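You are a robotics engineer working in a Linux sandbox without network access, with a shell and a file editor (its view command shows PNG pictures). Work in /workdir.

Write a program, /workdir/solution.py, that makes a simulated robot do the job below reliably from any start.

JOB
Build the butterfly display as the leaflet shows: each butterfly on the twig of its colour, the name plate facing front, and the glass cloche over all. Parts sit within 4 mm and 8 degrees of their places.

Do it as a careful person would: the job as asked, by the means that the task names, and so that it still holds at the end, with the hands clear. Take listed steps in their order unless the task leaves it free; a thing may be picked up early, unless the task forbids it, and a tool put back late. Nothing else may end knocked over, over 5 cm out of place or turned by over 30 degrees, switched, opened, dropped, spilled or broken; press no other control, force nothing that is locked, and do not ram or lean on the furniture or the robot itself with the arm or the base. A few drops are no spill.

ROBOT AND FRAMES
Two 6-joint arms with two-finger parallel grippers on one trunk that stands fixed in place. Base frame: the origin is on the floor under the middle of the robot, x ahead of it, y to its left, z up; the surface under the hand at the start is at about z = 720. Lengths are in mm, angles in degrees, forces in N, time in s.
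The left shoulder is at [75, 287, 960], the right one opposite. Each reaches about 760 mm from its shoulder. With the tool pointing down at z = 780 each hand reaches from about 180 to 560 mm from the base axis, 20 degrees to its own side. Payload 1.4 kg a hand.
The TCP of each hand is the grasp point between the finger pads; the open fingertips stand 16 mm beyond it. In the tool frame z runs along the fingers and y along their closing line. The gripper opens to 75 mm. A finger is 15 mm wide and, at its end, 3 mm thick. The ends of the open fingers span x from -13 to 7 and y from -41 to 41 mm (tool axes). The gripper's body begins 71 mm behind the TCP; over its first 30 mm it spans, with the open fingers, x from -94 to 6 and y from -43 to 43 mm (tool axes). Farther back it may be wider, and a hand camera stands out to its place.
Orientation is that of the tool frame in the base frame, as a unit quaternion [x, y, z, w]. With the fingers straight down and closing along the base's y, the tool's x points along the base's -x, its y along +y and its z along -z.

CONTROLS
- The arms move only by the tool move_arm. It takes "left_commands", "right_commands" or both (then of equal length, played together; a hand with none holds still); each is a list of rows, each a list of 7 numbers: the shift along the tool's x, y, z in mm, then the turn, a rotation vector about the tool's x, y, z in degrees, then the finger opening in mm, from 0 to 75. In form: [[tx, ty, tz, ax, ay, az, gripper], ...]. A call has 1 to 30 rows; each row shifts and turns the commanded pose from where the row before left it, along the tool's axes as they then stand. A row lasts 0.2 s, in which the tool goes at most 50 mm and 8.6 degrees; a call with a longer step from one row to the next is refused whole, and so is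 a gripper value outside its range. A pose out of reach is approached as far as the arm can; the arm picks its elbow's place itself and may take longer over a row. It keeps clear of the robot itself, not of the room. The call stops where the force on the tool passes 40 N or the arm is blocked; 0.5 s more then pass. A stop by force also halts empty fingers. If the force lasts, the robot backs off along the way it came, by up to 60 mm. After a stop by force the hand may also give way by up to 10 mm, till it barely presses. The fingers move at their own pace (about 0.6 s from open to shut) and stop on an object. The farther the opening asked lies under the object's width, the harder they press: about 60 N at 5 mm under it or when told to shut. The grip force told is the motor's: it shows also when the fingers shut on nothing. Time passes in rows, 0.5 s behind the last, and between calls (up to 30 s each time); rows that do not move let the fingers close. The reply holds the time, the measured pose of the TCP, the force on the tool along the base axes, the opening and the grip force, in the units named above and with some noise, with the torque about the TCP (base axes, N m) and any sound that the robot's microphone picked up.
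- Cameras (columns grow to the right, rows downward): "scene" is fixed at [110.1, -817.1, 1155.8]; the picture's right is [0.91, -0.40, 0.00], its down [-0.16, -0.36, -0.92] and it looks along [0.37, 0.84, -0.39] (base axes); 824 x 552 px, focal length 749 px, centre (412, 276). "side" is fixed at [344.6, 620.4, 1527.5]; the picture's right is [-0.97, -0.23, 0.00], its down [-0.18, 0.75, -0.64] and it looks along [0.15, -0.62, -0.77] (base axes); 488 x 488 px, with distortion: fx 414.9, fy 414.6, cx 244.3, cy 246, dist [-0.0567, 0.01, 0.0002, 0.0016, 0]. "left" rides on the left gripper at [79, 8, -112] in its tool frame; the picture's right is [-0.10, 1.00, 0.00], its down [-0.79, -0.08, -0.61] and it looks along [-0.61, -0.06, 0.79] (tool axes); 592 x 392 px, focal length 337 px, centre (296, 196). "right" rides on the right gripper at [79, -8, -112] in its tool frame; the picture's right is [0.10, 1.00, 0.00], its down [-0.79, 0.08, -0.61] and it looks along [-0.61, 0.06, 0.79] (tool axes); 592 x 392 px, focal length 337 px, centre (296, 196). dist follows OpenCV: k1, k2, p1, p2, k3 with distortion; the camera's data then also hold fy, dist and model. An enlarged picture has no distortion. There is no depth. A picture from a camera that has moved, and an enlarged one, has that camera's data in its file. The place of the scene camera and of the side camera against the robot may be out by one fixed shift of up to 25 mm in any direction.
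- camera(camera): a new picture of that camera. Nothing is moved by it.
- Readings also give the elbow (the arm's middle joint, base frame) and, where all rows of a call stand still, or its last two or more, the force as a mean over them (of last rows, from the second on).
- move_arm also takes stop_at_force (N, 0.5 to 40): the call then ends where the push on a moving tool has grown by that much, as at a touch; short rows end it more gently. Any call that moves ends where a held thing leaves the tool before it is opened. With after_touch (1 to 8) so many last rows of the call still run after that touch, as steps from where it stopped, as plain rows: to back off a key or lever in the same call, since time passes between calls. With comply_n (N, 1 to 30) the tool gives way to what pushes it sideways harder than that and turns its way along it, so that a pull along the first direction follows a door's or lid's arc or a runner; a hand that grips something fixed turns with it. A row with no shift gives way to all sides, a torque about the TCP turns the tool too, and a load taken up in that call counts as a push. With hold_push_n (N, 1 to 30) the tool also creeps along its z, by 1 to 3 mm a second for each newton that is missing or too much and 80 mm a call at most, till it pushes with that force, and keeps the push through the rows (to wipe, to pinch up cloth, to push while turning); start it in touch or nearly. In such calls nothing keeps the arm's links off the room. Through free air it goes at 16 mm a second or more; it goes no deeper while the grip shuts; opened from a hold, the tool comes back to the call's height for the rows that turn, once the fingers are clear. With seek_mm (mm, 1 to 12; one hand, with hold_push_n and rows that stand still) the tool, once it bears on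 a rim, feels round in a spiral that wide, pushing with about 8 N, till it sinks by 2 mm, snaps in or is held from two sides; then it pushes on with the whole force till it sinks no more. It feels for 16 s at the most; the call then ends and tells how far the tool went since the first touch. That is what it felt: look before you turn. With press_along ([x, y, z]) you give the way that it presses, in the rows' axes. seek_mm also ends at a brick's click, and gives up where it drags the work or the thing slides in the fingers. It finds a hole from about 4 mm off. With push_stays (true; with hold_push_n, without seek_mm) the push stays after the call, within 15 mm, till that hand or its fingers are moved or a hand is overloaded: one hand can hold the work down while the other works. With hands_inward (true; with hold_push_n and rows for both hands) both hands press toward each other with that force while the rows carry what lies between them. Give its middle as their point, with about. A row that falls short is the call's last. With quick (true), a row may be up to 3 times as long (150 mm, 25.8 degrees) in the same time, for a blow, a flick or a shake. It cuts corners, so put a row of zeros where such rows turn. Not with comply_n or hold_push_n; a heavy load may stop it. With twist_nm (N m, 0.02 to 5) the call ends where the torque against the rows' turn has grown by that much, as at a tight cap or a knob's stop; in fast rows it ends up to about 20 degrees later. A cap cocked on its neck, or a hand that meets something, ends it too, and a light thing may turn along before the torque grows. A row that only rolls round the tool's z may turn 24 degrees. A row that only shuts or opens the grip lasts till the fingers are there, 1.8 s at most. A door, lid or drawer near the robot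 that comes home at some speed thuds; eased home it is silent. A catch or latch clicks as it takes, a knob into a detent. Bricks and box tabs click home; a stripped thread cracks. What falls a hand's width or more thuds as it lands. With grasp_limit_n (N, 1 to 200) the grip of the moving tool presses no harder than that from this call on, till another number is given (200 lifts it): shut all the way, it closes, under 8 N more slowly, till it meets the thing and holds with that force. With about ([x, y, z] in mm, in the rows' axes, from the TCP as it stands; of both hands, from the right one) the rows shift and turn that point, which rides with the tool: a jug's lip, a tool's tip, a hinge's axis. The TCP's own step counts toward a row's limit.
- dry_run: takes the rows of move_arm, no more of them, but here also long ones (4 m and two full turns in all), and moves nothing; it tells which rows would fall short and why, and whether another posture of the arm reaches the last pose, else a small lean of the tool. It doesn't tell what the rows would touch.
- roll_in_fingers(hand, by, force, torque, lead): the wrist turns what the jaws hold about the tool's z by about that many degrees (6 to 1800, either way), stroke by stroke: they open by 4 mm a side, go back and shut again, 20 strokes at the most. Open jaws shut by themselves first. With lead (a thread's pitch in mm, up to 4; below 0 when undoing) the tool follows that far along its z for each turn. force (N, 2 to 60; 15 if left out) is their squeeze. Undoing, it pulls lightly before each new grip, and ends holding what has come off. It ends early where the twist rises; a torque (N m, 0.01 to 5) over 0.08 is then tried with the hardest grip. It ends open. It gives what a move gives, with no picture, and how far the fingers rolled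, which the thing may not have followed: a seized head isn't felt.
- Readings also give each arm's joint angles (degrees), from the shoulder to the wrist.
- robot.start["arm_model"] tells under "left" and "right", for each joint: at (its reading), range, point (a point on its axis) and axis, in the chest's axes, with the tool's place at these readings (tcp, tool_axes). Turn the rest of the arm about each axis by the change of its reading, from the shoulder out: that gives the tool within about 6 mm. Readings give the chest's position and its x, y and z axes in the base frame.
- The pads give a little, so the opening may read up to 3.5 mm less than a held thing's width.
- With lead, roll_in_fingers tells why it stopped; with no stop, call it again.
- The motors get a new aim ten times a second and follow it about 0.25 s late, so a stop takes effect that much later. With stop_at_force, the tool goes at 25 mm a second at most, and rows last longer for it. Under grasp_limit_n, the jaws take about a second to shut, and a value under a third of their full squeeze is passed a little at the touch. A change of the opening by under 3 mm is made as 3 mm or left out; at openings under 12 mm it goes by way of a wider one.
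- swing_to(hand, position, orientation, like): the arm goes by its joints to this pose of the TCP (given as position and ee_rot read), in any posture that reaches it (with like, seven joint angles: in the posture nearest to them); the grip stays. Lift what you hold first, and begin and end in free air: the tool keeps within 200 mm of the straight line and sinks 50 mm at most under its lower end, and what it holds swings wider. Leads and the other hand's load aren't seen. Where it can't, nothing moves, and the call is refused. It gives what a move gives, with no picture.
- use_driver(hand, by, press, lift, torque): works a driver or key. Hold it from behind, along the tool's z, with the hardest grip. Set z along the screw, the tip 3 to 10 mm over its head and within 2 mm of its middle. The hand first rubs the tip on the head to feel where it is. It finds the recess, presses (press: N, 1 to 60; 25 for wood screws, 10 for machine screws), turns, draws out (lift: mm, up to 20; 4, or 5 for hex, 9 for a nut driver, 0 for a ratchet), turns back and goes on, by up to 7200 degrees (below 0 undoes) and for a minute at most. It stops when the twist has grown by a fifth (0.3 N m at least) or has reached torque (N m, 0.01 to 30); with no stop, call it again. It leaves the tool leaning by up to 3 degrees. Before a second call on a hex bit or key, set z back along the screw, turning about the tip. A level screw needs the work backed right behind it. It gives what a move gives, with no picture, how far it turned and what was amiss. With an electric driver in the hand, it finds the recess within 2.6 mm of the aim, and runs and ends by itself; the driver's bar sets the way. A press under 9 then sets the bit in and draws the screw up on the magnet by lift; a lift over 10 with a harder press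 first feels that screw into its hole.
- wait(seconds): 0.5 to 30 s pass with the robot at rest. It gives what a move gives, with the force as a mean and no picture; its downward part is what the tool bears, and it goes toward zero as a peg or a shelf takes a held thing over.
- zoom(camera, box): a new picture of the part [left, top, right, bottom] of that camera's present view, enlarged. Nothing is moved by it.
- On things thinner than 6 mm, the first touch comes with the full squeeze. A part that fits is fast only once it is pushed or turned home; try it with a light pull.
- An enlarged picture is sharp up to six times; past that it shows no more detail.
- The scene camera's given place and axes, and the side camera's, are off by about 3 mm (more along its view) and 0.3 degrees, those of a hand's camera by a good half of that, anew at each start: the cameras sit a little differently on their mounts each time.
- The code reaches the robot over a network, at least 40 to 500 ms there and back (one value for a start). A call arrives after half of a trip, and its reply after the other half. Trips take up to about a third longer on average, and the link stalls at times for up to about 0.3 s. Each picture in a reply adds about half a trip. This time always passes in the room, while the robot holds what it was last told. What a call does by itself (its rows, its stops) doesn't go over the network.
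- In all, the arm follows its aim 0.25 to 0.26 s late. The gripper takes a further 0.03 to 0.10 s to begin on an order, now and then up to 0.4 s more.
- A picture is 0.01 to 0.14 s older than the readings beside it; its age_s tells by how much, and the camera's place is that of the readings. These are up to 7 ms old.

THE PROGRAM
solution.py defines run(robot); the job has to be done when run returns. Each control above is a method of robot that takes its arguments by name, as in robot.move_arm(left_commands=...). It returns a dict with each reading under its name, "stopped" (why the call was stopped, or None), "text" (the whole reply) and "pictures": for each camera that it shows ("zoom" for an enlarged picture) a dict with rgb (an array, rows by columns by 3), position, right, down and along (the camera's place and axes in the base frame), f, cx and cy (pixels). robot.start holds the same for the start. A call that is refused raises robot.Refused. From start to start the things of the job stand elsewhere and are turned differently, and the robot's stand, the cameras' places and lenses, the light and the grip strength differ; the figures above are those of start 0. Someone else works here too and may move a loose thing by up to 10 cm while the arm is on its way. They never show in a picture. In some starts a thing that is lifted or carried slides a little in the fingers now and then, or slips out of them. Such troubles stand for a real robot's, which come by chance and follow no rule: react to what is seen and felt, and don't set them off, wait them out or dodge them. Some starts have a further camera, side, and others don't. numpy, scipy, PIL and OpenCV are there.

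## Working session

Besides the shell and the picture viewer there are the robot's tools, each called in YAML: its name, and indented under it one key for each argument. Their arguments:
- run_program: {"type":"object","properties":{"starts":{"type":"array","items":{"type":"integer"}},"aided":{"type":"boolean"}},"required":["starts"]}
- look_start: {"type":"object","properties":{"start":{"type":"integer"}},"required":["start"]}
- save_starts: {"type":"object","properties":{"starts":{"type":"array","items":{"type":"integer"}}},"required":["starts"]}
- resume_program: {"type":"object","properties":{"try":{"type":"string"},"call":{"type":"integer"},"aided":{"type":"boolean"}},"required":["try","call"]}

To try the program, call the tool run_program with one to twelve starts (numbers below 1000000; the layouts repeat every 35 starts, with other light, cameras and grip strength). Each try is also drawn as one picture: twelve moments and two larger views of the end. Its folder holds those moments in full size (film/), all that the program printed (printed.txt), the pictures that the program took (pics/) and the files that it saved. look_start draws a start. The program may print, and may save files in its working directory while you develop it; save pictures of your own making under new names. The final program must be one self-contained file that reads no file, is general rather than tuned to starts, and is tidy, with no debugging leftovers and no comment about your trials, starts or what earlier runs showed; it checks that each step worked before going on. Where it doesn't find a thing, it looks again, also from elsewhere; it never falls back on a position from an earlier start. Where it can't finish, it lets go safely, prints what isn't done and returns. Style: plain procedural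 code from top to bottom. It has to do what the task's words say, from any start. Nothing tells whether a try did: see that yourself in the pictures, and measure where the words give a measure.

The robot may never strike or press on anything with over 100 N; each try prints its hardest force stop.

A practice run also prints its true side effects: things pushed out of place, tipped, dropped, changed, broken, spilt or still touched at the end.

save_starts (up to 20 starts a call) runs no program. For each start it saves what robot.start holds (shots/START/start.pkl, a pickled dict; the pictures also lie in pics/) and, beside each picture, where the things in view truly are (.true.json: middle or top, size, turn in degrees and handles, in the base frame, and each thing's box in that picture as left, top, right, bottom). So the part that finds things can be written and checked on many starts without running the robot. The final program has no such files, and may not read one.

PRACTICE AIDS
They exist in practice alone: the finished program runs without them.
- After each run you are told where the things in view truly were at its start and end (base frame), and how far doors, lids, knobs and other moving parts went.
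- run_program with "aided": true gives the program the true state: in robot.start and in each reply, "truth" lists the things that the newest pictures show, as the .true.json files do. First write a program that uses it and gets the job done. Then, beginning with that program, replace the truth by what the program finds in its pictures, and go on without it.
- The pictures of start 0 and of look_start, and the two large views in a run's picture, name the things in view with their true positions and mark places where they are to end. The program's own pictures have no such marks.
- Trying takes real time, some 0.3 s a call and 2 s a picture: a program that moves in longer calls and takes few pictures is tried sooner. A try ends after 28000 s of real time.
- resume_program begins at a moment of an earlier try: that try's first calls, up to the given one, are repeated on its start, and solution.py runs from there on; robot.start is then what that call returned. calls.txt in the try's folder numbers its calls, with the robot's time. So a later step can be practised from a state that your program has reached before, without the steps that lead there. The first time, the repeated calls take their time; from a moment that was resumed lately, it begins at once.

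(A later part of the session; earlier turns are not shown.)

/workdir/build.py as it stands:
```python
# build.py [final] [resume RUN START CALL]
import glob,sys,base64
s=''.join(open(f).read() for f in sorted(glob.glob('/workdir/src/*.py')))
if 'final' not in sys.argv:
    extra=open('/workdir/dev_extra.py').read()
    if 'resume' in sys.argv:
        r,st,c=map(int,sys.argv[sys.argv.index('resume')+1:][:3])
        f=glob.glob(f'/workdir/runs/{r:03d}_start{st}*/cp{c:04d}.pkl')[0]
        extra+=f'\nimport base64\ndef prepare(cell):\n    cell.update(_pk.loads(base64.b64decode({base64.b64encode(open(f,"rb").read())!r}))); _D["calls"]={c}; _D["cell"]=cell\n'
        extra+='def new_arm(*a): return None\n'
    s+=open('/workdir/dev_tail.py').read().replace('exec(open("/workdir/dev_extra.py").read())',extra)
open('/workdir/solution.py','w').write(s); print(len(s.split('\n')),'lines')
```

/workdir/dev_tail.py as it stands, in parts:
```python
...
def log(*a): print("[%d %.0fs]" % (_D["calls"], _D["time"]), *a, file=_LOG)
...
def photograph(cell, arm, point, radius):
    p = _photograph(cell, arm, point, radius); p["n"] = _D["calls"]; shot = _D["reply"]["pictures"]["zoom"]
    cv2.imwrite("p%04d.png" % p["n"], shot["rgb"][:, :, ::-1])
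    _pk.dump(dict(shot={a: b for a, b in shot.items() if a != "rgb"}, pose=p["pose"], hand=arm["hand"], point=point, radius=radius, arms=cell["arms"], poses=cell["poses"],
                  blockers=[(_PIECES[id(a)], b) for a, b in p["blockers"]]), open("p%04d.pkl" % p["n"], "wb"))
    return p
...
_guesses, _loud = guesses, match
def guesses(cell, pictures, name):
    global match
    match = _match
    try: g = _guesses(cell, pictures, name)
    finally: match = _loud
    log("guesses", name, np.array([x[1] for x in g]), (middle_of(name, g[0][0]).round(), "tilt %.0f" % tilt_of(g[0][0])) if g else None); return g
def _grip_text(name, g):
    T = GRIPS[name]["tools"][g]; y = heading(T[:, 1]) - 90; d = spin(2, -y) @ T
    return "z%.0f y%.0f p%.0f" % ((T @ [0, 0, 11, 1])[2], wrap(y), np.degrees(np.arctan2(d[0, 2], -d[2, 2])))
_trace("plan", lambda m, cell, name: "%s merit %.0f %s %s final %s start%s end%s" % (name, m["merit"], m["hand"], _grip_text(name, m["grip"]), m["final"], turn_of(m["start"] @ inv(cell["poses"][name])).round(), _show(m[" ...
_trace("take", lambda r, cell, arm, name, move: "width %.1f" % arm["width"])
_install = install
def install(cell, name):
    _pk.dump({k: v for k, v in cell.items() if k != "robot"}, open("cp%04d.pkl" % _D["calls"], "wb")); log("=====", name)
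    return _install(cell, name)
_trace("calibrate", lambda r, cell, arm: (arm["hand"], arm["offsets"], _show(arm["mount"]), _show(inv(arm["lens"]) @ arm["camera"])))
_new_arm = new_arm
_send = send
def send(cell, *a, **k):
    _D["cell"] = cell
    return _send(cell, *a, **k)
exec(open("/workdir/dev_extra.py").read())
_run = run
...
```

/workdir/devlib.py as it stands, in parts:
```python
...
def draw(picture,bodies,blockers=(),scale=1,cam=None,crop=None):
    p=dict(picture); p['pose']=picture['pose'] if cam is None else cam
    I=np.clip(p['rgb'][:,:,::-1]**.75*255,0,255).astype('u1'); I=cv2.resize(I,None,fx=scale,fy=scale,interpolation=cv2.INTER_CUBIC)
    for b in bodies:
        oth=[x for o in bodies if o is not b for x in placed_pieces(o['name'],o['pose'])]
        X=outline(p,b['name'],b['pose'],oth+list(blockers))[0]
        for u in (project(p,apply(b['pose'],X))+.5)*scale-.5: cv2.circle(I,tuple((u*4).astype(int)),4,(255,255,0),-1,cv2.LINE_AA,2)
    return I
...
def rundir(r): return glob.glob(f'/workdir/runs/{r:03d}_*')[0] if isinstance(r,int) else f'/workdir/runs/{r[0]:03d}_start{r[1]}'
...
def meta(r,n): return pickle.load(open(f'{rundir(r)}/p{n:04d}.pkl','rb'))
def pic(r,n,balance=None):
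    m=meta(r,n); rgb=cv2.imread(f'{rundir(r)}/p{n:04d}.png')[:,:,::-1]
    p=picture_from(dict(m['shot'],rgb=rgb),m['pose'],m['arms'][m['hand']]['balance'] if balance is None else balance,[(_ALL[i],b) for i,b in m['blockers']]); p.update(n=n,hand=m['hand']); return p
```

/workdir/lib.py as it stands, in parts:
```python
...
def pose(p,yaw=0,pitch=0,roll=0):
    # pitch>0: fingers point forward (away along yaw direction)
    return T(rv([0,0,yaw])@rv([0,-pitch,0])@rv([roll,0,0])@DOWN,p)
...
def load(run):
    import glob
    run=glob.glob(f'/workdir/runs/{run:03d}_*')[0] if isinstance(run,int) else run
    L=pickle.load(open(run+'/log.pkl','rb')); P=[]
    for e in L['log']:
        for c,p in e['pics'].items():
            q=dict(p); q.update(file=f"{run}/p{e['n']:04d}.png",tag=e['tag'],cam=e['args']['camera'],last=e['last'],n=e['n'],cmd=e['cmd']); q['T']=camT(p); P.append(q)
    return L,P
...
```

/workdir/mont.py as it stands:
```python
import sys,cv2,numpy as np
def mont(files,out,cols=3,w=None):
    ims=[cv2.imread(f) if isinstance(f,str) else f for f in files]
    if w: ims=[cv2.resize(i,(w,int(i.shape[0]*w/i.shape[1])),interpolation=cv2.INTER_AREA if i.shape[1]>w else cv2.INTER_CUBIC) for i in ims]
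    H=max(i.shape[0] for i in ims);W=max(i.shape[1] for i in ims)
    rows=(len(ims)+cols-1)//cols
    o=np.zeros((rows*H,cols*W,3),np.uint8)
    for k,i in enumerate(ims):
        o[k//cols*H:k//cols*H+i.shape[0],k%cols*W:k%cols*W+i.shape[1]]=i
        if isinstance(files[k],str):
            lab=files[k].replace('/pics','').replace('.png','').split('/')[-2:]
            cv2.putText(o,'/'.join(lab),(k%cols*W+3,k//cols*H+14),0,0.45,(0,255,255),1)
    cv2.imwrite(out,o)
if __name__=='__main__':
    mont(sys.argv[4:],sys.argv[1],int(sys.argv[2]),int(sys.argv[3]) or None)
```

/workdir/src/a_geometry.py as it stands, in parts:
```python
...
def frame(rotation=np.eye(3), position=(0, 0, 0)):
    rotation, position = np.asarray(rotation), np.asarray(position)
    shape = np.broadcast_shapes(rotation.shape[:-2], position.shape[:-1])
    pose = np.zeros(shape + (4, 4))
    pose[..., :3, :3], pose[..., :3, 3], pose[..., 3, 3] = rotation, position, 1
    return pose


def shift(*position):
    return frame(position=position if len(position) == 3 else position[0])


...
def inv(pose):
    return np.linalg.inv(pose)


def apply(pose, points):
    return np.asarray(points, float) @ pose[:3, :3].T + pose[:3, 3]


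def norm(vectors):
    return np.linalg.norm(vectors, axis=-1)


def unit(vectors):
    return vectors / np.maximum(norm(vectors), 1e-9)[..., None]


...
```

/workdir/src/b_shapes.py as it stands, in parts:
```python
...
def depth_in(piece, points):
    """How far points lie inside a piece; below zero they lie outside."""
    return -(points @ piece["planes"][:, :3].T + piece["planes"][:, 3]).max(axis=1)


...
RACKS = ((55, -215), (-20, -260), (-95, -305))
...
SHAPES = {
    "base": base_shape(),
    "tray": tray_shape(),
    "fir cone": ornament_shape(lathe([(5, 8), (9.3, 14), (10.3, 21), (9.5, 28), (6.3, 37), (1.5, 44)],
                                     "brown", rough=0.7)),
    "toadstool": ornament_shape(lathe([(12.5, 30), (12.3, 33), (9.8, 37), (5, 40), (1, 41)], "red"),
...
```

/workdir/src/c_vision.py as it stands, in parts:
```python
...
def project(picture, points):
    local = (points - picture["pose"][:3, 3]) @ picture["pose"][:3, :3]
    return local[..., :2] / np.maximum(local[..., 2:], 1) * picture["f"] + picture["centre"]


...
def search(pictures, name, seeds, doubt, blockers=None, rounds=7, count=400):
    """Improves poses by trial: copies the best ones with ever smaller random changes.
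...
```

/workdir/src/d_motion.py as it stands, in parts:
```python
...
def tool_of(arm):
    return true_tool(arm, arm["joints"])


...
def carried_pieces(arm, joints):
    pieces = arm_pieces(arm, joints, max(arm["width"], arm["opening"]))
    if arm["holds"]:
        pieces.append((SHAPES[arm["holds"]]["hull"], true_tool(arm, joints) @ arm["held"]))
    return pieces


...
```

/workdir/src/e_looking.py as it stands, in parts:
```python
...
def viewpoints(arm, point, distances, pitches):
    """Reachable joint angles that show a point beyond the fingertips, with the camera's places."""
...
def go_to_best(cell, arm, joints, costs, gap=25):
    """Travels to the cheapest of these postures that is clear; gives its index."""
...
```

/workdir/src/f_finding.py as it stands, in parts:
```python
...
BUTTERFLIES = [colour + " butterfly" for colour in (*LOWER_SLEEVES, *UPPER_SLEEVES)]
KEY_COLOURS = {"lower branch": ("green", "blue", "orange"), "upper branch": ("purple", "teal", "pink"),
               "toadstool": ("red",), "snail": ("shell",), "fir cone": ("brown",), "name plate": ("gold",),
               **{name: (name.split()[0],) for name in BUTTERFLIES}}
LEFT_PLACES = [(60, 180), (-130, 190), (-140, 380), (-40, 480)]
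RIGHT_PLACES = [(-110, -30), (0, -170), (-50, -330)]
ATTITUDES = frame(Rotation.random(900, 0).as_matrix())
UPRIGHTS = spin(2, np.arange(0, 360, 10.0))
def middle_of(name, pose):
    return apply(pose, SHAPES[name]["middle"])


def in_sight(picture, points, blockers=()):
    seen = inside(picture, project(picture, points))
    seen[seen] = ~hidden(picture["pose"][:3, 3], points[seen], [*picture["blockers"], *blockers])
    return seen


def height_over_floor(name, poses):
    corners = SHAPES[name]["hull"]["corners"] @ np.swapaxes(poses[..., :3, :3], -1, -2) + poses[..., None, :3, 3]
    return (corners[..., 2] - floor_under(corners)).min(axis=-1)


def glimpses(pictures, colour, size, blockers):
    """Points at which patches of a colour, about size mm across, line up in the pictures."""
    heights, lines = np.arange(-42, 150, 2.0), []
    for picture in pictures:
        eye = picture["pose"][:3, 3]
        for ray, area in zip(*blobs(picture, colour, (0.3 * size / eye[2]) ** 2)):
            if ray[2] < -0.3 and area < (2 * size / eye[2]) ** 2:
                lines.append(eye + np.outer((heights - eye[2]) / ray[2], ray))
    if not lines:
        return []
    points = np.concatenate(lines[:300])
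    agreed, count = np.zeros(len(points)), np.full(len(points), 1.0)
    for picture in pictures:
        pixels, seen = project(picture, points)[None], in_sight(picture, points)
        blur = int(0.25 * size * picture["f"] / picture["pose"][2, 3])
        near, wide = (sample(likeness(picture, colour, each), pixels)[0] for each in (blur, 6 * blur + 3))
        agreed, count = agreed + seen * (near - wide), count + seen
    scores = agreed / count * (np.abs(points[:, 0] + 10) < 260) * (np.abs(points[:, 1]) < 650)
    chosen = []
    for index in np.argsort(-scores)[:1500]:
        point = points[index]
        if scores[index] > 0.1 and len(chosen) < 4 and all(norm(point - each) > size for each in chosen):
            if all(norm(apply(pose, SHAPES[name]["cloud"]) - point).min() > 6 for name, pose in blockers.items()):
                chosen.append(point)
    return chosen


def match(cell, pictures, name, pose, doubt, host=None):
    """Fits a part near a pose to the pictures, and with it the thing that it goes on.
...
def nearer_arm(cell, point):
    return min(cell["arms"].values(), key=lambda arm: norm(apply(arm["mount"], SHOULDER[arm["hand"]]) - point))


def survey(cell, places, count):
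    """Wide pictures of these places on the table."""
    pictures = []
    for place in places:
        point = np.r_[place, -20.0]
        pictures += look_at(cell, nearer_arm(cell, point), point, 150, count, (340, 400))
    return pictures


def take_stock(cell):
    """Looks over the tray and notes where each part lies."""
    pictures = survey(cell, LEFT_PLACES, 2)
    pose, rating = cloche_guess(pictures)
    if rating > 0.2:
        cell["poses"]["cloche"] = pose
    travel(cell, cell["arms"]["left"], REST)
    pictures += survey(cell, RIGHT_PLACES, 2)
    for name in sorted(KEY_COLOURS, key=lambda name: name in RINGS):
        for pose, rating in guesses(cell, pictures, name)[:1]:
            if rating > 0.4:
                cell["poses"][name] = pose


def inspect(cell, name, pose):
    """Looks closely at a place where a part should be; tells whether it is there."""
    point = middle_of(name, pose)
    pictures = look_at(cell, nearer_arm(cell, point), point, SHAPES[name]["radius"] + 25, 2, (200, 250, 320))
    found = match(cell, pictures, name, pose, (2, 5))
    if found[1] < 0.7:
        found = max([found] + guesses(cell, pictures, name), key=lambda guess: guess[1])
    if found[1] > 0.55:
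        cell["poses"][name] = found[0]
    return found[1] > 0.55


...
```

```bash
cd /workdir && python3 mont.py v/a.png 3 592 $(ls runs/013_start0/p00{66,68,70,72,74,76}.png) && ls runs/013_start0/p00[67]*.png
```

```text
runs/013_start0/p0061.png
runs/013_start0/p0063.png
runs/013_start0/p0066.png
runs/013_start0/p0068.png
runs/013_start0/p0070.png
runs/013_start0/p0072.png
runs/013_start0/p0074.png
runs/013_start0/p0076.png
runs/013_start0/p0078.png
```

View /workdir/v/a.png

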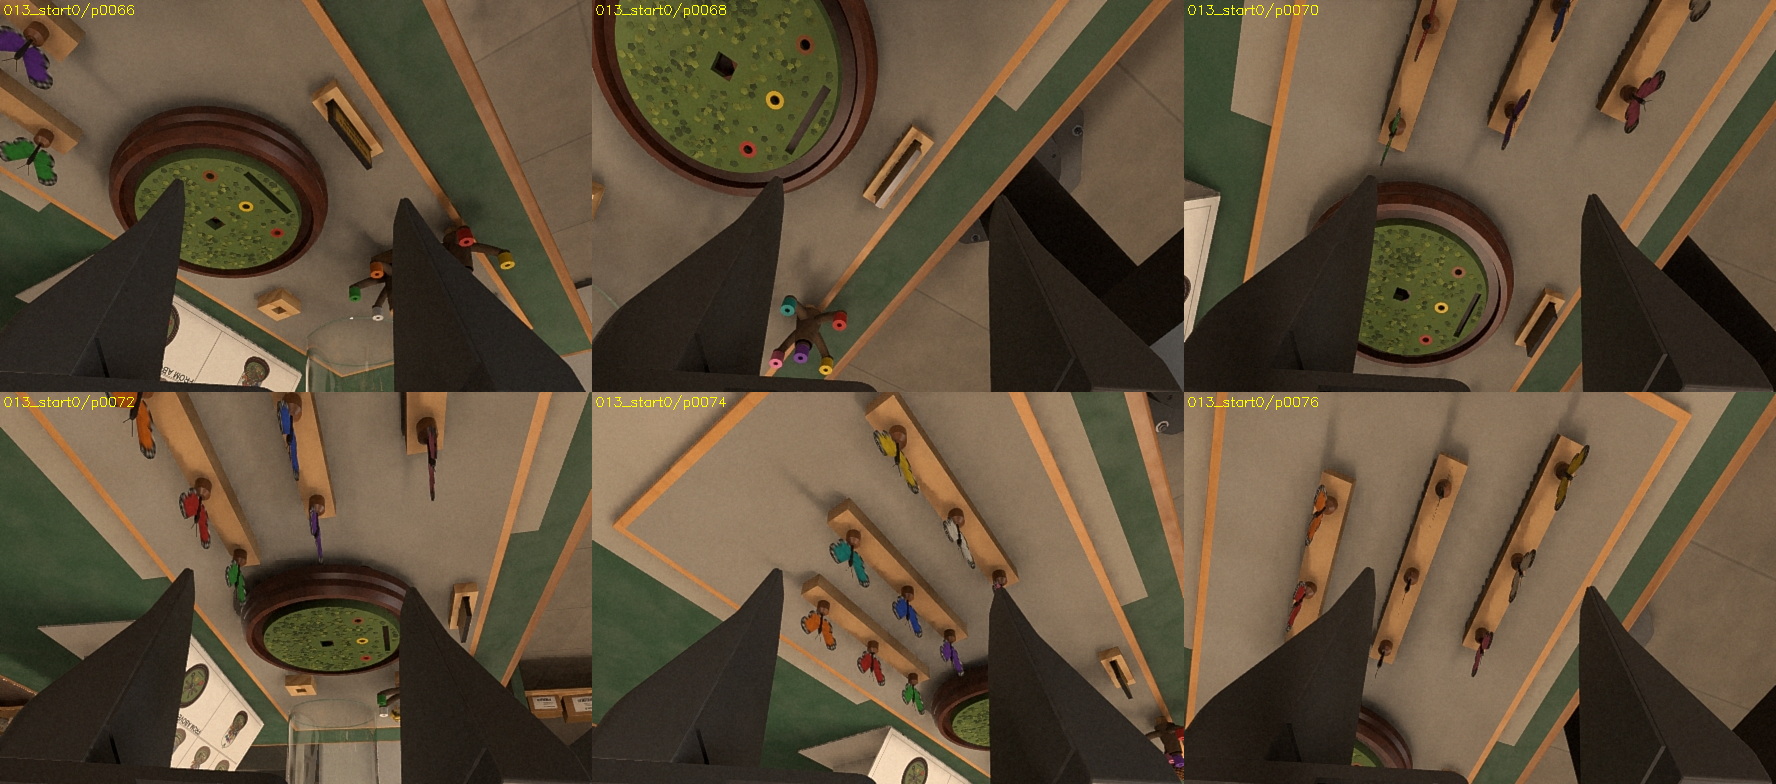

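```bash
cd /workdir && cat > ed_.py <<'E'
def sub(f,a,b,n=1):
    f='/workdir/'+f if not f.startswith('/') else f
    s=open(f).read(); assert s.count(a)>=1,(f,a); open(f,'w').write(s.replace(a,b) if n==0 else s.replace(a,b,n))
A,B,C,D,E_,F,G,H,Z=['src/'+x+'.py' for x in 'a_geometry b_shapes c_vision d_motion e_looking f_finding g_planning h_handling z_main'.split()]
def func(f,name,text):
    import re
    f='/workdir/'+f; s=open(f).read(); a=s.index('def '+name+'('); m=re.search(r'\n\n\n(?=\S)',s[a:]); b=a+m.start() if m else len(s.rstrip('\n'))
    open(f,'w').write(s[:a]+text.strip('\n')+s[b:])
E
python3 - <<'E'
import sys; sys.path.insert(0,'/workdir')
from ed_ import *
func(E_,'look_at','''
def look_at(cell, arm, point, radius, count, distances, side=np.zeros(3)):
    """Pictures of a ball round a point, from directions that differ well and lie toward a side."""
    pictures = []
    for _ in range(count):
        joints, eyes = viewpoints(arm, point, distances, (-8, 4, 14, 24, 34))
        costs = (np.abs(joints - arm["joints"]).max(axis=1) / 8 + norm(eyes - point) / 12
                 - 70 * np.minimum(unit(eyes - point) @ side, 0.6))
        for picture in pictures:
            apart = np.degrees(np.arccos(np.clip(unit(eyes - point) @ unit(picture["pose"][:3, 3] - point), -1, 1)))
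            costs += np.maximum(40 - apart, 0) ** 2 / 20
        go_to_best(cell, arm, joints, costs)
        pictures.append(photograph(cell, arm, point, radius))
    return pictures
''')
sub(F,'''def survey(cell, places, count):''','''def survey(cell, places, count, side=np.zeros(3)):''')
sub(F,'''count, (340, 400))''','''count, (340, 400), side)''')
sub(F,'''survey(cell, RIGHT_PLACES, 2)''','''survey(cell, RIGHT_PLACES, 2, FRONT)''')
sub(F,'''    pictures = look_at(cell, nearer_arm(cell, point), point, SHAPES[name]["radius"] + 25, 2, (200, 250, 320))
''','''    side = pose[:3, :3] @ FRONT * (name in HOLDERS)
    pictures = look_at(cell, nearer_arm(cell, point), point, SHAPES[name]["radius"] + 25, 2, (200, 250, 320),
                       -side if side[2] < -0.4 else side)
''')
sub(F,'''ATTITUDES = frame(''','''FRONT = np.array([-1.0, 0.0, 0.0])
HOLDERS = {"name plate": shift([(-140, 0, -31)]),
           **dict.fromkeys(BUTTERFLIES, shift([(x, y + step, -31.4) for x, y in RACKS for step in (-75, 0, 75)]))}
ATTITUDES = frame(''')
sub(F,'''**{name: (name.split()[0],) for name in BUTTERFLIES}}''','''**{name: (name.split()[0], "brown") for name in BUTTERFLIES}}''')
func(F,'guesses','''
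def guesses(cell, pictures, name):
    """Poses that a part may have anywhere in these pictures, with their ratings, best first."""
    known = {other: pose for other, pose in cell["poses"].items() if other not in (name, "cloche")}
    leads = [(middle_of(name, pose), pose[None]) for pose in HOLDERS.get(name, ())]
    for colour in KEY_COLOURS[name]:
        corners = np.concatenate([piece["corners"] for piece in SHAPES[name]["pieces"] if piece["colour"] == colour])
        key, size = (corners.min(axis=0) + corners.max(axis=0)) / 2, min(np.ptp(corners, axis=0).max(), 25)
        leads += [(point, shift(point) @ turns @ shift(-key))
                  for point in glimpses(pictures, colour, size, known) for turns in (UPRIGHTS, ATTITUDES)]
    found = []
    for point, seeds in leads:
        views = [picture for picture in pictures if in_sight(picture, point[None])[0]]
        views = sorted(views, key=lambda view: norm(project(view, point) - view["centre"]))[:4]
        heights = height_over_floor(name, seeds)
        seeds = seeds[(heights > -8) & ((heights < 20) | (norm(point[:2]) < 110))]
        if len(seeds) and views:
            doubt = (2, 8) if len(seeds) > 1 else (1, 2)
            found.append((*search(views, name, seeds, doubt, rounds=5, count=200), views))
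    found = sorted(found, key=lambda guess: -guess[1])[:6]
    return sorted((match(cell, views, name, pose, (2, 6)) for pose, _, views in found), key=lambda guess: -guess[1])
''')
sub(F,'''    scores = agreed / count * (np.abs(points[:, 0] + 10) < 260) * (np.abs(points[:, 1]) < 650)
''','''    scores = (agreed / count * (np.abs(points[:, 0] + 10) < 260) * (np.abs(points[:, 1]) < 650)
              * ((points[:, 2] < 45) | (norm(points[:, :2]) < 110)))
''')
E
python3 build.py
```

```text
1585 lines
```

run_program:
  starts: [0]

```text
start 0: the program ran to its end; ended at 327 s after 208 calls; force stops 0; side effects: none; picture: runs/014_start0/film.png
truly, at the start (base frame, mm): round cloche base middle [496.0, -50.0, 747.0], turned -90.0 degrees; lower branch middle [428.0, 141.0, 765.0], turned -90.0 degrees; blue butterfly middle [474.0, -310.0, 763.0], turned -90.0 degrees; orange butterfly middle [549.0, -340.0, 763.0], turned -90.0 degrees; white butterfly middle [399.0, -354.0, 763.0], turned -90.0 degrees; green butterfly middle [550.0, -190.0, 763.0], turned -90.0 degrees; upper branch middle [336.0, 126.0, 764.0], turned -72.0 degrees; yellow butterfly middle [399.0, -429.0, 763.0], turned -90.0 degrees; red butterfly middle [550.0, -265.0, 763.0], turned -90.0 degrees; pink butterfly middle [399.0, -279.0, 763.0], turned -90.0 degrees; teal butterfly middle [474.0, -385.0, 763.0], turned -90.0 degrees; purple butterfly middle [475.0, -235.0, 763.0], turned -90.0 degrees; snail shell middle [435.0, 267.0, 744.0], turned -57.0 degrees; toadstool middle [363.0, 394.0, 750.0], turned -180.0 degrees; fir cone middle [348.0, 285.0, 751.0], turned 143.0 degrees; butterfly name plate middle [356.0, -49.0, 748.0], turned -90.0 degrees
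truly, at the end (base frame, mm): round cloche base middle [496.0, -50.0, 747.0], turned -90.0 degrees; lower branch middle [428.0, 141.0, 765.0], turned -90.0 degrees; blue butterfly middle [474.0, -310.0, 763.0], turned -90.0 degrees; orange butterfly middle [549.0, -340.0, 763.0], turned -90.0 degrees; white butterfly middle [399.0, -354.0, 763.0], turned -90.0 degrees; green butterfly middle [550.0, -190.0, 763.0], turned -90.0 degrees; upper branch middle [336.0, 126.0, 764.0], turned -72.0 degrees; yellow butterfly middle [399.0, -429.0, 763.0], turned -90.0 degrees; red butterfly middle [550.0, -265.0, 763.0], turned -90.0 degrees; pink butterfly middle [400.0, -279.0, 763.0], turned -90.0 degrees; teal butterfly middle [474.0, -385.0, 763.0], turned -90.0 degrees; purple butterfly middle [475.0, -235.0, 763.0], turned -90.0 degrees; snail shell middle [462.0, -50.0, 773.0], turned -72.0 degrees; toadstool middle [462.0, -7.0, 778.0], turned 120.0 degrees; fir cone middle [462.0, -93.0, 779.0], turned 153.0 degrees; butterfly name plate middle [356.0, -49.0, 748.0], turned -90.0 degrees
t):
  File "solution.py", line 1580, in run
    try: _run(_Proxy(robot))
         ~~~~^^^^^^^^^^^^^^^
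  File "solution.py", line 1502, in run
    install(cell, name)
    ~~~~~~~^^^^^^^^^^^^
  File "solution.py", line 1570, in install
    return _install(cell, name)
  File "solution.py", line 1461, in install
    take(cell, arm, name, move)
    ~~~~^^^^^^^^^^^^^^^^^^^^^^^
  File "solution.py", line 1538, in f
    try: r = g(*a, **k)
             ~^^^^^^^^^
  File "solution.py", line 1359, in take
    raise Trouble("it is no longer where it was")
<run_path>.Trouble: it is no longer where it was

calls 208 robot time 327 real 378
```

```bash
cd /workdir && cut -c1-200 runs/014_start0/log.txt | grep -v "^  \|^Trace" | tail -n +3 | sed 's/  */ /g'
```

```text
[76 126s] guesses lower branch [0.77 0.77 0.77 0.76 0.75 0.75] (array([-70., 190., -1.]), 'tilt 0')
[76 126s] guesses upper branch [0.84 0.84 0.81 0.8 0.8 0.8 ] (array([-162., 175., -1.]), 'tilt 0')
[76 126s] guesses name plate [0.8 0.7 0.54 0.49 0.46 0.25] (array([-140., 0., -17.]), 'tilt 1')
[76 126s] guesses green butterfly [0.74 0.73 0.73 0.39 0.37 0.32] (array([ 55., -140., -4.]), 'tilt 1')
[76 126s] guesses white butterfly [0.4 0.39 0.38 0.37 0.37 0.3 ] (array([ 67., -288., -6.]), 'tilt 126')
[76 126s] guesses orange butterfly [0.41 0.39 0.38 0.36 0.35 0.34] (array([ 62., -295., 4.]), 'tilt 46')
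[76 126s] guesses blue butterfly [0.69 0.68 0.39 0.39 0.36 0.34] (array([ -19., -260., -5.]), 'tilt 1')
[76 126s] guesses purple butterfly [0.7 0.7 0.7 0.39 0.38 0.34] (array([ -20., -185., -3.]), 'tilt 0')
[76 126s] guesses teal butterfly [0.75 0.75 0.75 0.75 0.41 0.36] (array([ -20., -335., -4.]), 'tilt 1')
[76 126s] guesses pink butterfly [0.82 0.82 0.82 0.37 0.36 0.36] (array([ -95., -231., -3.]), 'tilt 0')
[76 126s] guesses red butterfly [0.61 0.42 0.38 0.38 0.37 0.28] (array([ 55., -215., -4.]), 'tilt 0')
[76 126s] guesses yellow butterfly [0.71 0.39 0.36 0.34 0.33 0.31] (array([ -95., -380., -4.]), 'tilt 0')
[76 126s] guesses toadstool [0.72 0.42 0.36 0.35 0.33 0.3 ] (array([-136., 444., -18.]), 'tilt 1')
[76 126s] guesses snail [0.8 0.67 0.47 0.46 0.45 0. ] (array([-64., 316., -22.]), 'tilt 2')
[76 126s] guesses fir cone [0.89 0.76 0.6 0.56 0. 0. ] (array([-152., 333., -14.]), 'tilt 2')
[76 126s] ===== fir cone
[80 162s] match #132 [78, 80] fir cone [-151.6 335.3 -34.2 -0.9 0. 127.4] d[-0.1 1.5 1.6 -2.3 0.1 -1. ] r0.86 s[0.93] (0.1s)
[80 162s] plan fir cone merit -2 left z22 y-180 p30 final True start[-0. 0. -0.] end[-34. -43. -8. 0. 0. 140.] (0.1s)
[82 164s] match #133 [82] fir cone [-151. 334.3 -35.2 -1.6 0.3 126.6] d[ 0.6 -1. -1. -0.5 -0.4 -0.8] r0.80 s[0.9] (0.1s)
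[84 166s] match #134 [84] fir cone [-150.9 333.7 -35.4 -2. 1. 126.5] d[ 0.1 -0.6 -0.2 -0.6 0. -0.1] r0.79 s[0.89] (0.1s)
[91 175s] take width 19.3 (11.7s)
[96 183s] match #135 [95, 96] fir cone [-34.1 -42.6 7.7 4.6 -2.8 140.8] d[ 0. 0.4 -2.2 2.9 2.6 1.1] r0.62 s[0.89 0.96] (0.2s)
[101 187s] match #136 [100, 101] fir cone [-34.5 -43.5 4.4 0.5 0.3 140.2] d[-0.5 0.3 -0.3 0. 0.4 0.2] r0.65 s[0.86 0.97] (0.2s)
[102 189s] aim 9.5 [-0.81 0.13 10.83] [ 0.01 0.27 -0.14] [-2.2, 0.8, 1.2]
[103 190s] aim 9.5 [-0.27 0.42 11.22] [ 0.08 0.13 -0.05] [-0.5, -0.8, 0.1]
[104 191s] aim 9.5 [-0.18 0.41 11.22] [ 0.08 0.13 -0.01] [-0.8, 0.4, 0.6]
[105 192s] aim 9.5 [ 1.42 -0.28 9.1 ] [-0.32 -0.46 0.14] [-5.3, 3.2, 0.4]
[106 193s] aim 9.5 [ 1.09 -0.37 9.31] [-0.4 -0.47 0.04] [-0.1, 0.4, -0.4]
[107 194s] aim 9.5 [ 0.57 -0.37 10.81] [-0.11 -0.07 -0.06] [-1.1, 1.5, 1.1]
[108 195s] aim 9.5 [-0.32 -0.06 10.32] [-0.02 0.16 -0.1 ] [-7.3, 6.1, 0.2]
[109 196s] aim 4 [-0.19 -0.84 6.31] [-0.03 0.25 -0.21] [2.7, -2.2, 0.2]
[110 197s] aim 4 [0.25 0.85 3.01] [ 0.04 -0.09 0.19] [3.4, -4.4, -0.2]
[111 198s] aim 0 [0.76 0.6 0.79] [ 0.08 -0.11 0.23] [-1.0, 0.5, 0.5]
[112 199s] aim -1 [0.78 0.27 0.3 ] [ 0. -0.27 -0.17] [-0.1, 0.2, 0.1]
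[113 200s] aim -2 [ 0.07 0.6 -1.61] [ 0.23 0.03 -0.12] [-1.1, 2.1, 0.7]
[118 204s] match #137 [117, 118] fir cone [-32.8 -43.1 -8.6 -2. -0.3 139.2] d[ 0.8 -0.8 0.8 -0.5 -1.7 -0.7] r0.71 s[0.9 0.96] (0.2s)
[118 204s] SEATED fir cone (np.float64(1.1213066519602632), np.float64(1.6661287282263952)) 0.7124191682508496
[118 204s] ===== snail
[122 211s] match #138 [120, 122] snail [ -64.1 316.9 -36.4 -9.1 -0.8 -167.2] d[-0.2 1. 0.6 0. 5.1 0.2] r0.75 s[0.85] (0.2s)
[122 211s] plan snail merit -5 left z20 y-170 p50 final True start[-0. 0. 0.] end[-34. 0. -8. 0. 0. 170.] (0.5s)
[124 214s] match #139 [124] snail [ -63.1 317.8 -37.1 -9.6 -3. -168.8] d[ 1. 0.9 -0.7 -1.5 0.1 -1.6] r0.69 s[0.78] (0.1s)
[126 216s] match #140 [126] snail [ -62.1 317.7 -37. -10.1 -3.8 -170.2] d[ 1.1 -0.1 0.1 -0.7 0.2 -1.4] r0.62 s[0.77] (0.1s)
[132 224s] take width 20.3 (13.4s)
[138 234s] match #141 [137, 138] snail [-37. 0.9 9.4 4.9 0.6 167. ] d[-3.1 -0.3 0.1 -0.4 3. -3. ] r0.47 s[0.7 0.96] (0.3s)
[142 238s] match #142 [141, 142] snail [-33.1 0.6 5.2 -1.5 -0.5 168.6] d[ 0.8 0.6 0. 0.2 -1.3 -1.3] r0.47 s[0.69 0.95] (0.3s)
[143 240s] aim 9.5 [-0.48 0.61 9.64] [ 0.19 -0.61 -0.63] [-0.5, 2.0, 0.7]
[144 241s] aim 9.5 [-0.64 -1.22 9.59] [-0.13 -0.11 -0.24] [-3.6, 7.0, 1.2]
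[145 242s] aim 9.5 [ 0.16 -1.68 10.58] [-0.23 -0.26 -0.09] [-0.7, 1.8, 0.2]
[146 243s] aim 9.5 [0.01 0.68 9.51] [0.31 0.12 0.26] [-0.3, -1.0, 1.2]
[147 244s] aim 9.5 [-0.11 -0.31 9.8 ] [ 0.18 -0.09 0.25] [-1.4, 2.1, -1.0]
[148 245s] aim 4 [-0.09 -0.55 5.59] [-0.35 -0.01 -0.2 ] [0.4, -1.2, 0.8]
[149 246s] aim 0 [1.09 0.39 0.3 ] [ 0.12 -0.09 0.15] [2.1, -4.9, 1.2]
[150 248s] aim -1 [1.1 0.61 0. ] [ 0.12 -0.09 0.28] [0.3, -1.8, 1.5]
[151 248s] aim -2 [ 0.88 0.48 -0.29] [-0.03 -0.26 -0.06] [-0.2, -2.7, 4.2]
[156 252s] match #143 [155, 156] snail [-32.2 0.3 -9. -2. 1.2 173.3] d[ 0.4 -0.8 -0.8 -0.9 -1. 3.4] r0.62 s[0.79 0.93] (0.2s)
[156 252s] SEATED snail (np.float64(1.2118711039715127), np.float64(1.5948636925382662)) 0.6159968294437128
[156 252s] ===== toadstool
[160 263s] match #144 [158, 160] toadstool [-137.1 443. -36.7 0.9 -0.3 57.5] d[-0.7 -0.7 2. 1.9 -0.7 -1.2] r0.70 s[0.79] (0.2s)
[160 263s] plan toadstool merit 0 left z32 y70 p0 final True start[-0. 0. -0.] end[-33. 44. -8. 0. 0. -0.] (0.1s)
[162 266s] match #145 [162] toadstool [-136.1 442.3 -38. -0.6 -0.2 58.2] d[ 1. -0.8 -1.3 -1.3 -0.6 0.7] r0.55 s[0.7] (0.1s)
[165 268s] match #146 [165] toadstool [-136.5 443.3 -37.8 -0.2 -0.4 56.5] d[-0.5 1. 0.2 0.4 0. -1.8] r0.56 s[0.71] (0.1s)
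[171 276s] take width 23.8 (12.6s)
[176 286s] match #147 [175, 176] toadstool [-32.8 43.7 12.7 0.2 -0.7 2.3] d[ 0.3 0.1 1. 0. -0.8 2.3] r0.67 s[0.8 0.94] (0.2s)
[182 291s] match #148 [181, 182] toadstool [-35.4 41.1 3.3 -0.4 0.2 0.2] d[-1.1 0.1 -0.4 -0.2 -0. 0.4] r0.68 s[0.81 0.9 ] (0.3s)
[188 296s] match #149 [187, 188] toadstool [-33.7 42.7 5.1 -0.2 0.1 0.7] d[ 0. -0.2 -0. -0.2 0.1 0.4] r0.69 s[0.82 0.93] (0.2s)
[189 298s] aim 9.5 [-0.39 0. 10.11] [-0.07 0.17 0.21] [2.1, -1.4, 0.3]
[190 299s] aim 4 [-0.27 -0.48 6. ] [-0.27 0.04 -0.24] [2.8, -2.2, 0.2]
[191 300s] aim 4 [ 0.23 -0.21 4.56] [ 0.18 -0.2 -0.07] [-8.6, 6.2, 0.1]
[192 301s] aim 0 [-0.13 -0.12 -0.14] [ 0.08 -0.27 -0.12] [3.2, -2.5, 0.5]
[193 302s] aim -1 [-0.21 -1.14 -0.54] [-0.13 -0.14 -0.09] [8.3, -4.8, -0.4]
[194 303s] aim -2 [-0.42 -0.03 -1.12] [-0.04 -0.08 0.05] [-5.8, 4.2, 0.5]
[199 307s] match #150 [198, 199] toadstool [-35.3 42.5 -9.2 -0.7 0.6 1.8] d[-0.2 -0.8 0.4 -0.5 0.5 1.6] r0.65 s[0.76 0.91] (0.2s)
[199 307s] SEATED toadstool (np.float64(1.2273051296076716), np.float64(0.7182103952104711)) 0.654154535583163
[199 307s] ===== name plate
[202 316s] ! right None ['right hand out of reach, approached as far as the arm can: row 8 (row 8: the arm would meet the other arm; short by 13.0 mm and 7.0 degrees)']
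[203 316s] match #151 [201, 203] name plate [-137.5 0.3 -33.2 0.1 -1.6 0.1] d[ 2.1 0.3 -1.2 0.2 -0.3 0.1] r0.68 s[0.95] (0.2s)
[203 316s] guesses name plate [0.73 0.68 0.49 0.43 0.4 ] (array([-137., 1., -19.]), 'tilt 3')
[203 316s] plan name plate merit -0 right z22 y90 p0 final True start[-0. 0. 0.] end[-60. 0. -8. -0. 0. 0.] (0.0s)
[204 319s] ! right None ['right hand out of reach, approached as far as the arm can: row 3 (row 3: the arm would meet the other arm; short by 6.0 mm and 7.0 degrees)']
[206 325s] match #157 [206] name plate [-141.2 0.6 -32.9 -2.6 0.2 -0.7] d[-4.4 0.4 1. -0.2 1.7 1.4] r0.76 s[0.88] (0.1s)
[208 327s] match #158 [208] name plate [-142. 0.2 -32.7 -3.4 2.8 0. ] d[-0.7 -0.4 0.2 -0.8 2.5 0.6] r0.23 s[0.86] (0.1s)
[208 327s] take TROUBLE it is no longer where it was
[208 327s] Traceback (most recent call last):
<run_path>.Trouble: it is no longer where it was
```

```bash
cd /workdir && cat > sh.py <<'E'
# sh.py RUN START items...   item = #fit  or picture number
import sys
from devlib import *
r=(int(sys.argv[1]),int(sys.argv[2])); L=pickle.load(open(rundir(r)+'/log.pkl','rb')); out=[]; W=int(os.environ.get('W',592)); COLS=int(os.environ.get('C',3))
for it in sys.argv[3:]:
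    if it[0]=='f':
        call,ns,bodies,cams=L['fits'][int(it[1:])]
        for n,cam in zip(ns,cams):
            p=pic(r,n); I=draw(p,bodies,(),1,cam) if not os.environ.get('RAW') else draw(p,[]); out.append((I,f'{it} p{n} {p["hand"]}'))
    else: p=pic(r,int(it)); out.append((draw(p,[]),f'p{it} {p["hand"]}'))
ims=[]
for I,t in out:
    I=cv2.resize(I,(W,W*392//592),interpolation=cv2.INTER_AREA if W<592 else cv2.INTER_CUBIC); cv2.putText(I,t,(4,14),0,.5,(0,255,255),1); ims.append(I)
while len(ims)%COLS: ims.append(ims[0]*0)
cv2.imwrite('/workdir/v/a.png',np.vstack([np.hstack(ims[i:i+COLS]) for i in range(0,len(ims),COLS)]))
E
python3 sh.py 14 0 66 70 72 74 76 f151 f157 f158 f136 f142 | head; python3 - <<'E'
import sys; sys.path.insert(0,'/workdir')
from devlib import *
for n in (203,206):
    m=meta((14,0),n); cell=dict(arms=m['arms'],poses={}); a,b=m['arms']['right'],m['arms']['left']
    pts=np.concatenate([apply(pose,piece['skin'][:,:3]) for piece,pose in carried_pieces(b,b['joints'])])
    print(n,[round(-depth_in(piece,apply(inv(pose),pts)).max()) for piece,pose in carried_pieces(a,a['joints'])],tool_of(a)[:3,3],tool_of(b)[:3,3])
E
```

```text
203 [95, 100, 72, 70, 63, 49, 29, 47, 62, 96, 118, 106, 73, 61] [-242.01   21.3   133.68] [-31.94  41.19  76.18]
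206 [43, 29, 25, 26, 78, 73, 66, 57, 18, 34, 20, 34, 2, -23] [-139.42    3.77   45.68] [-32.08  41.45  75.79]
```

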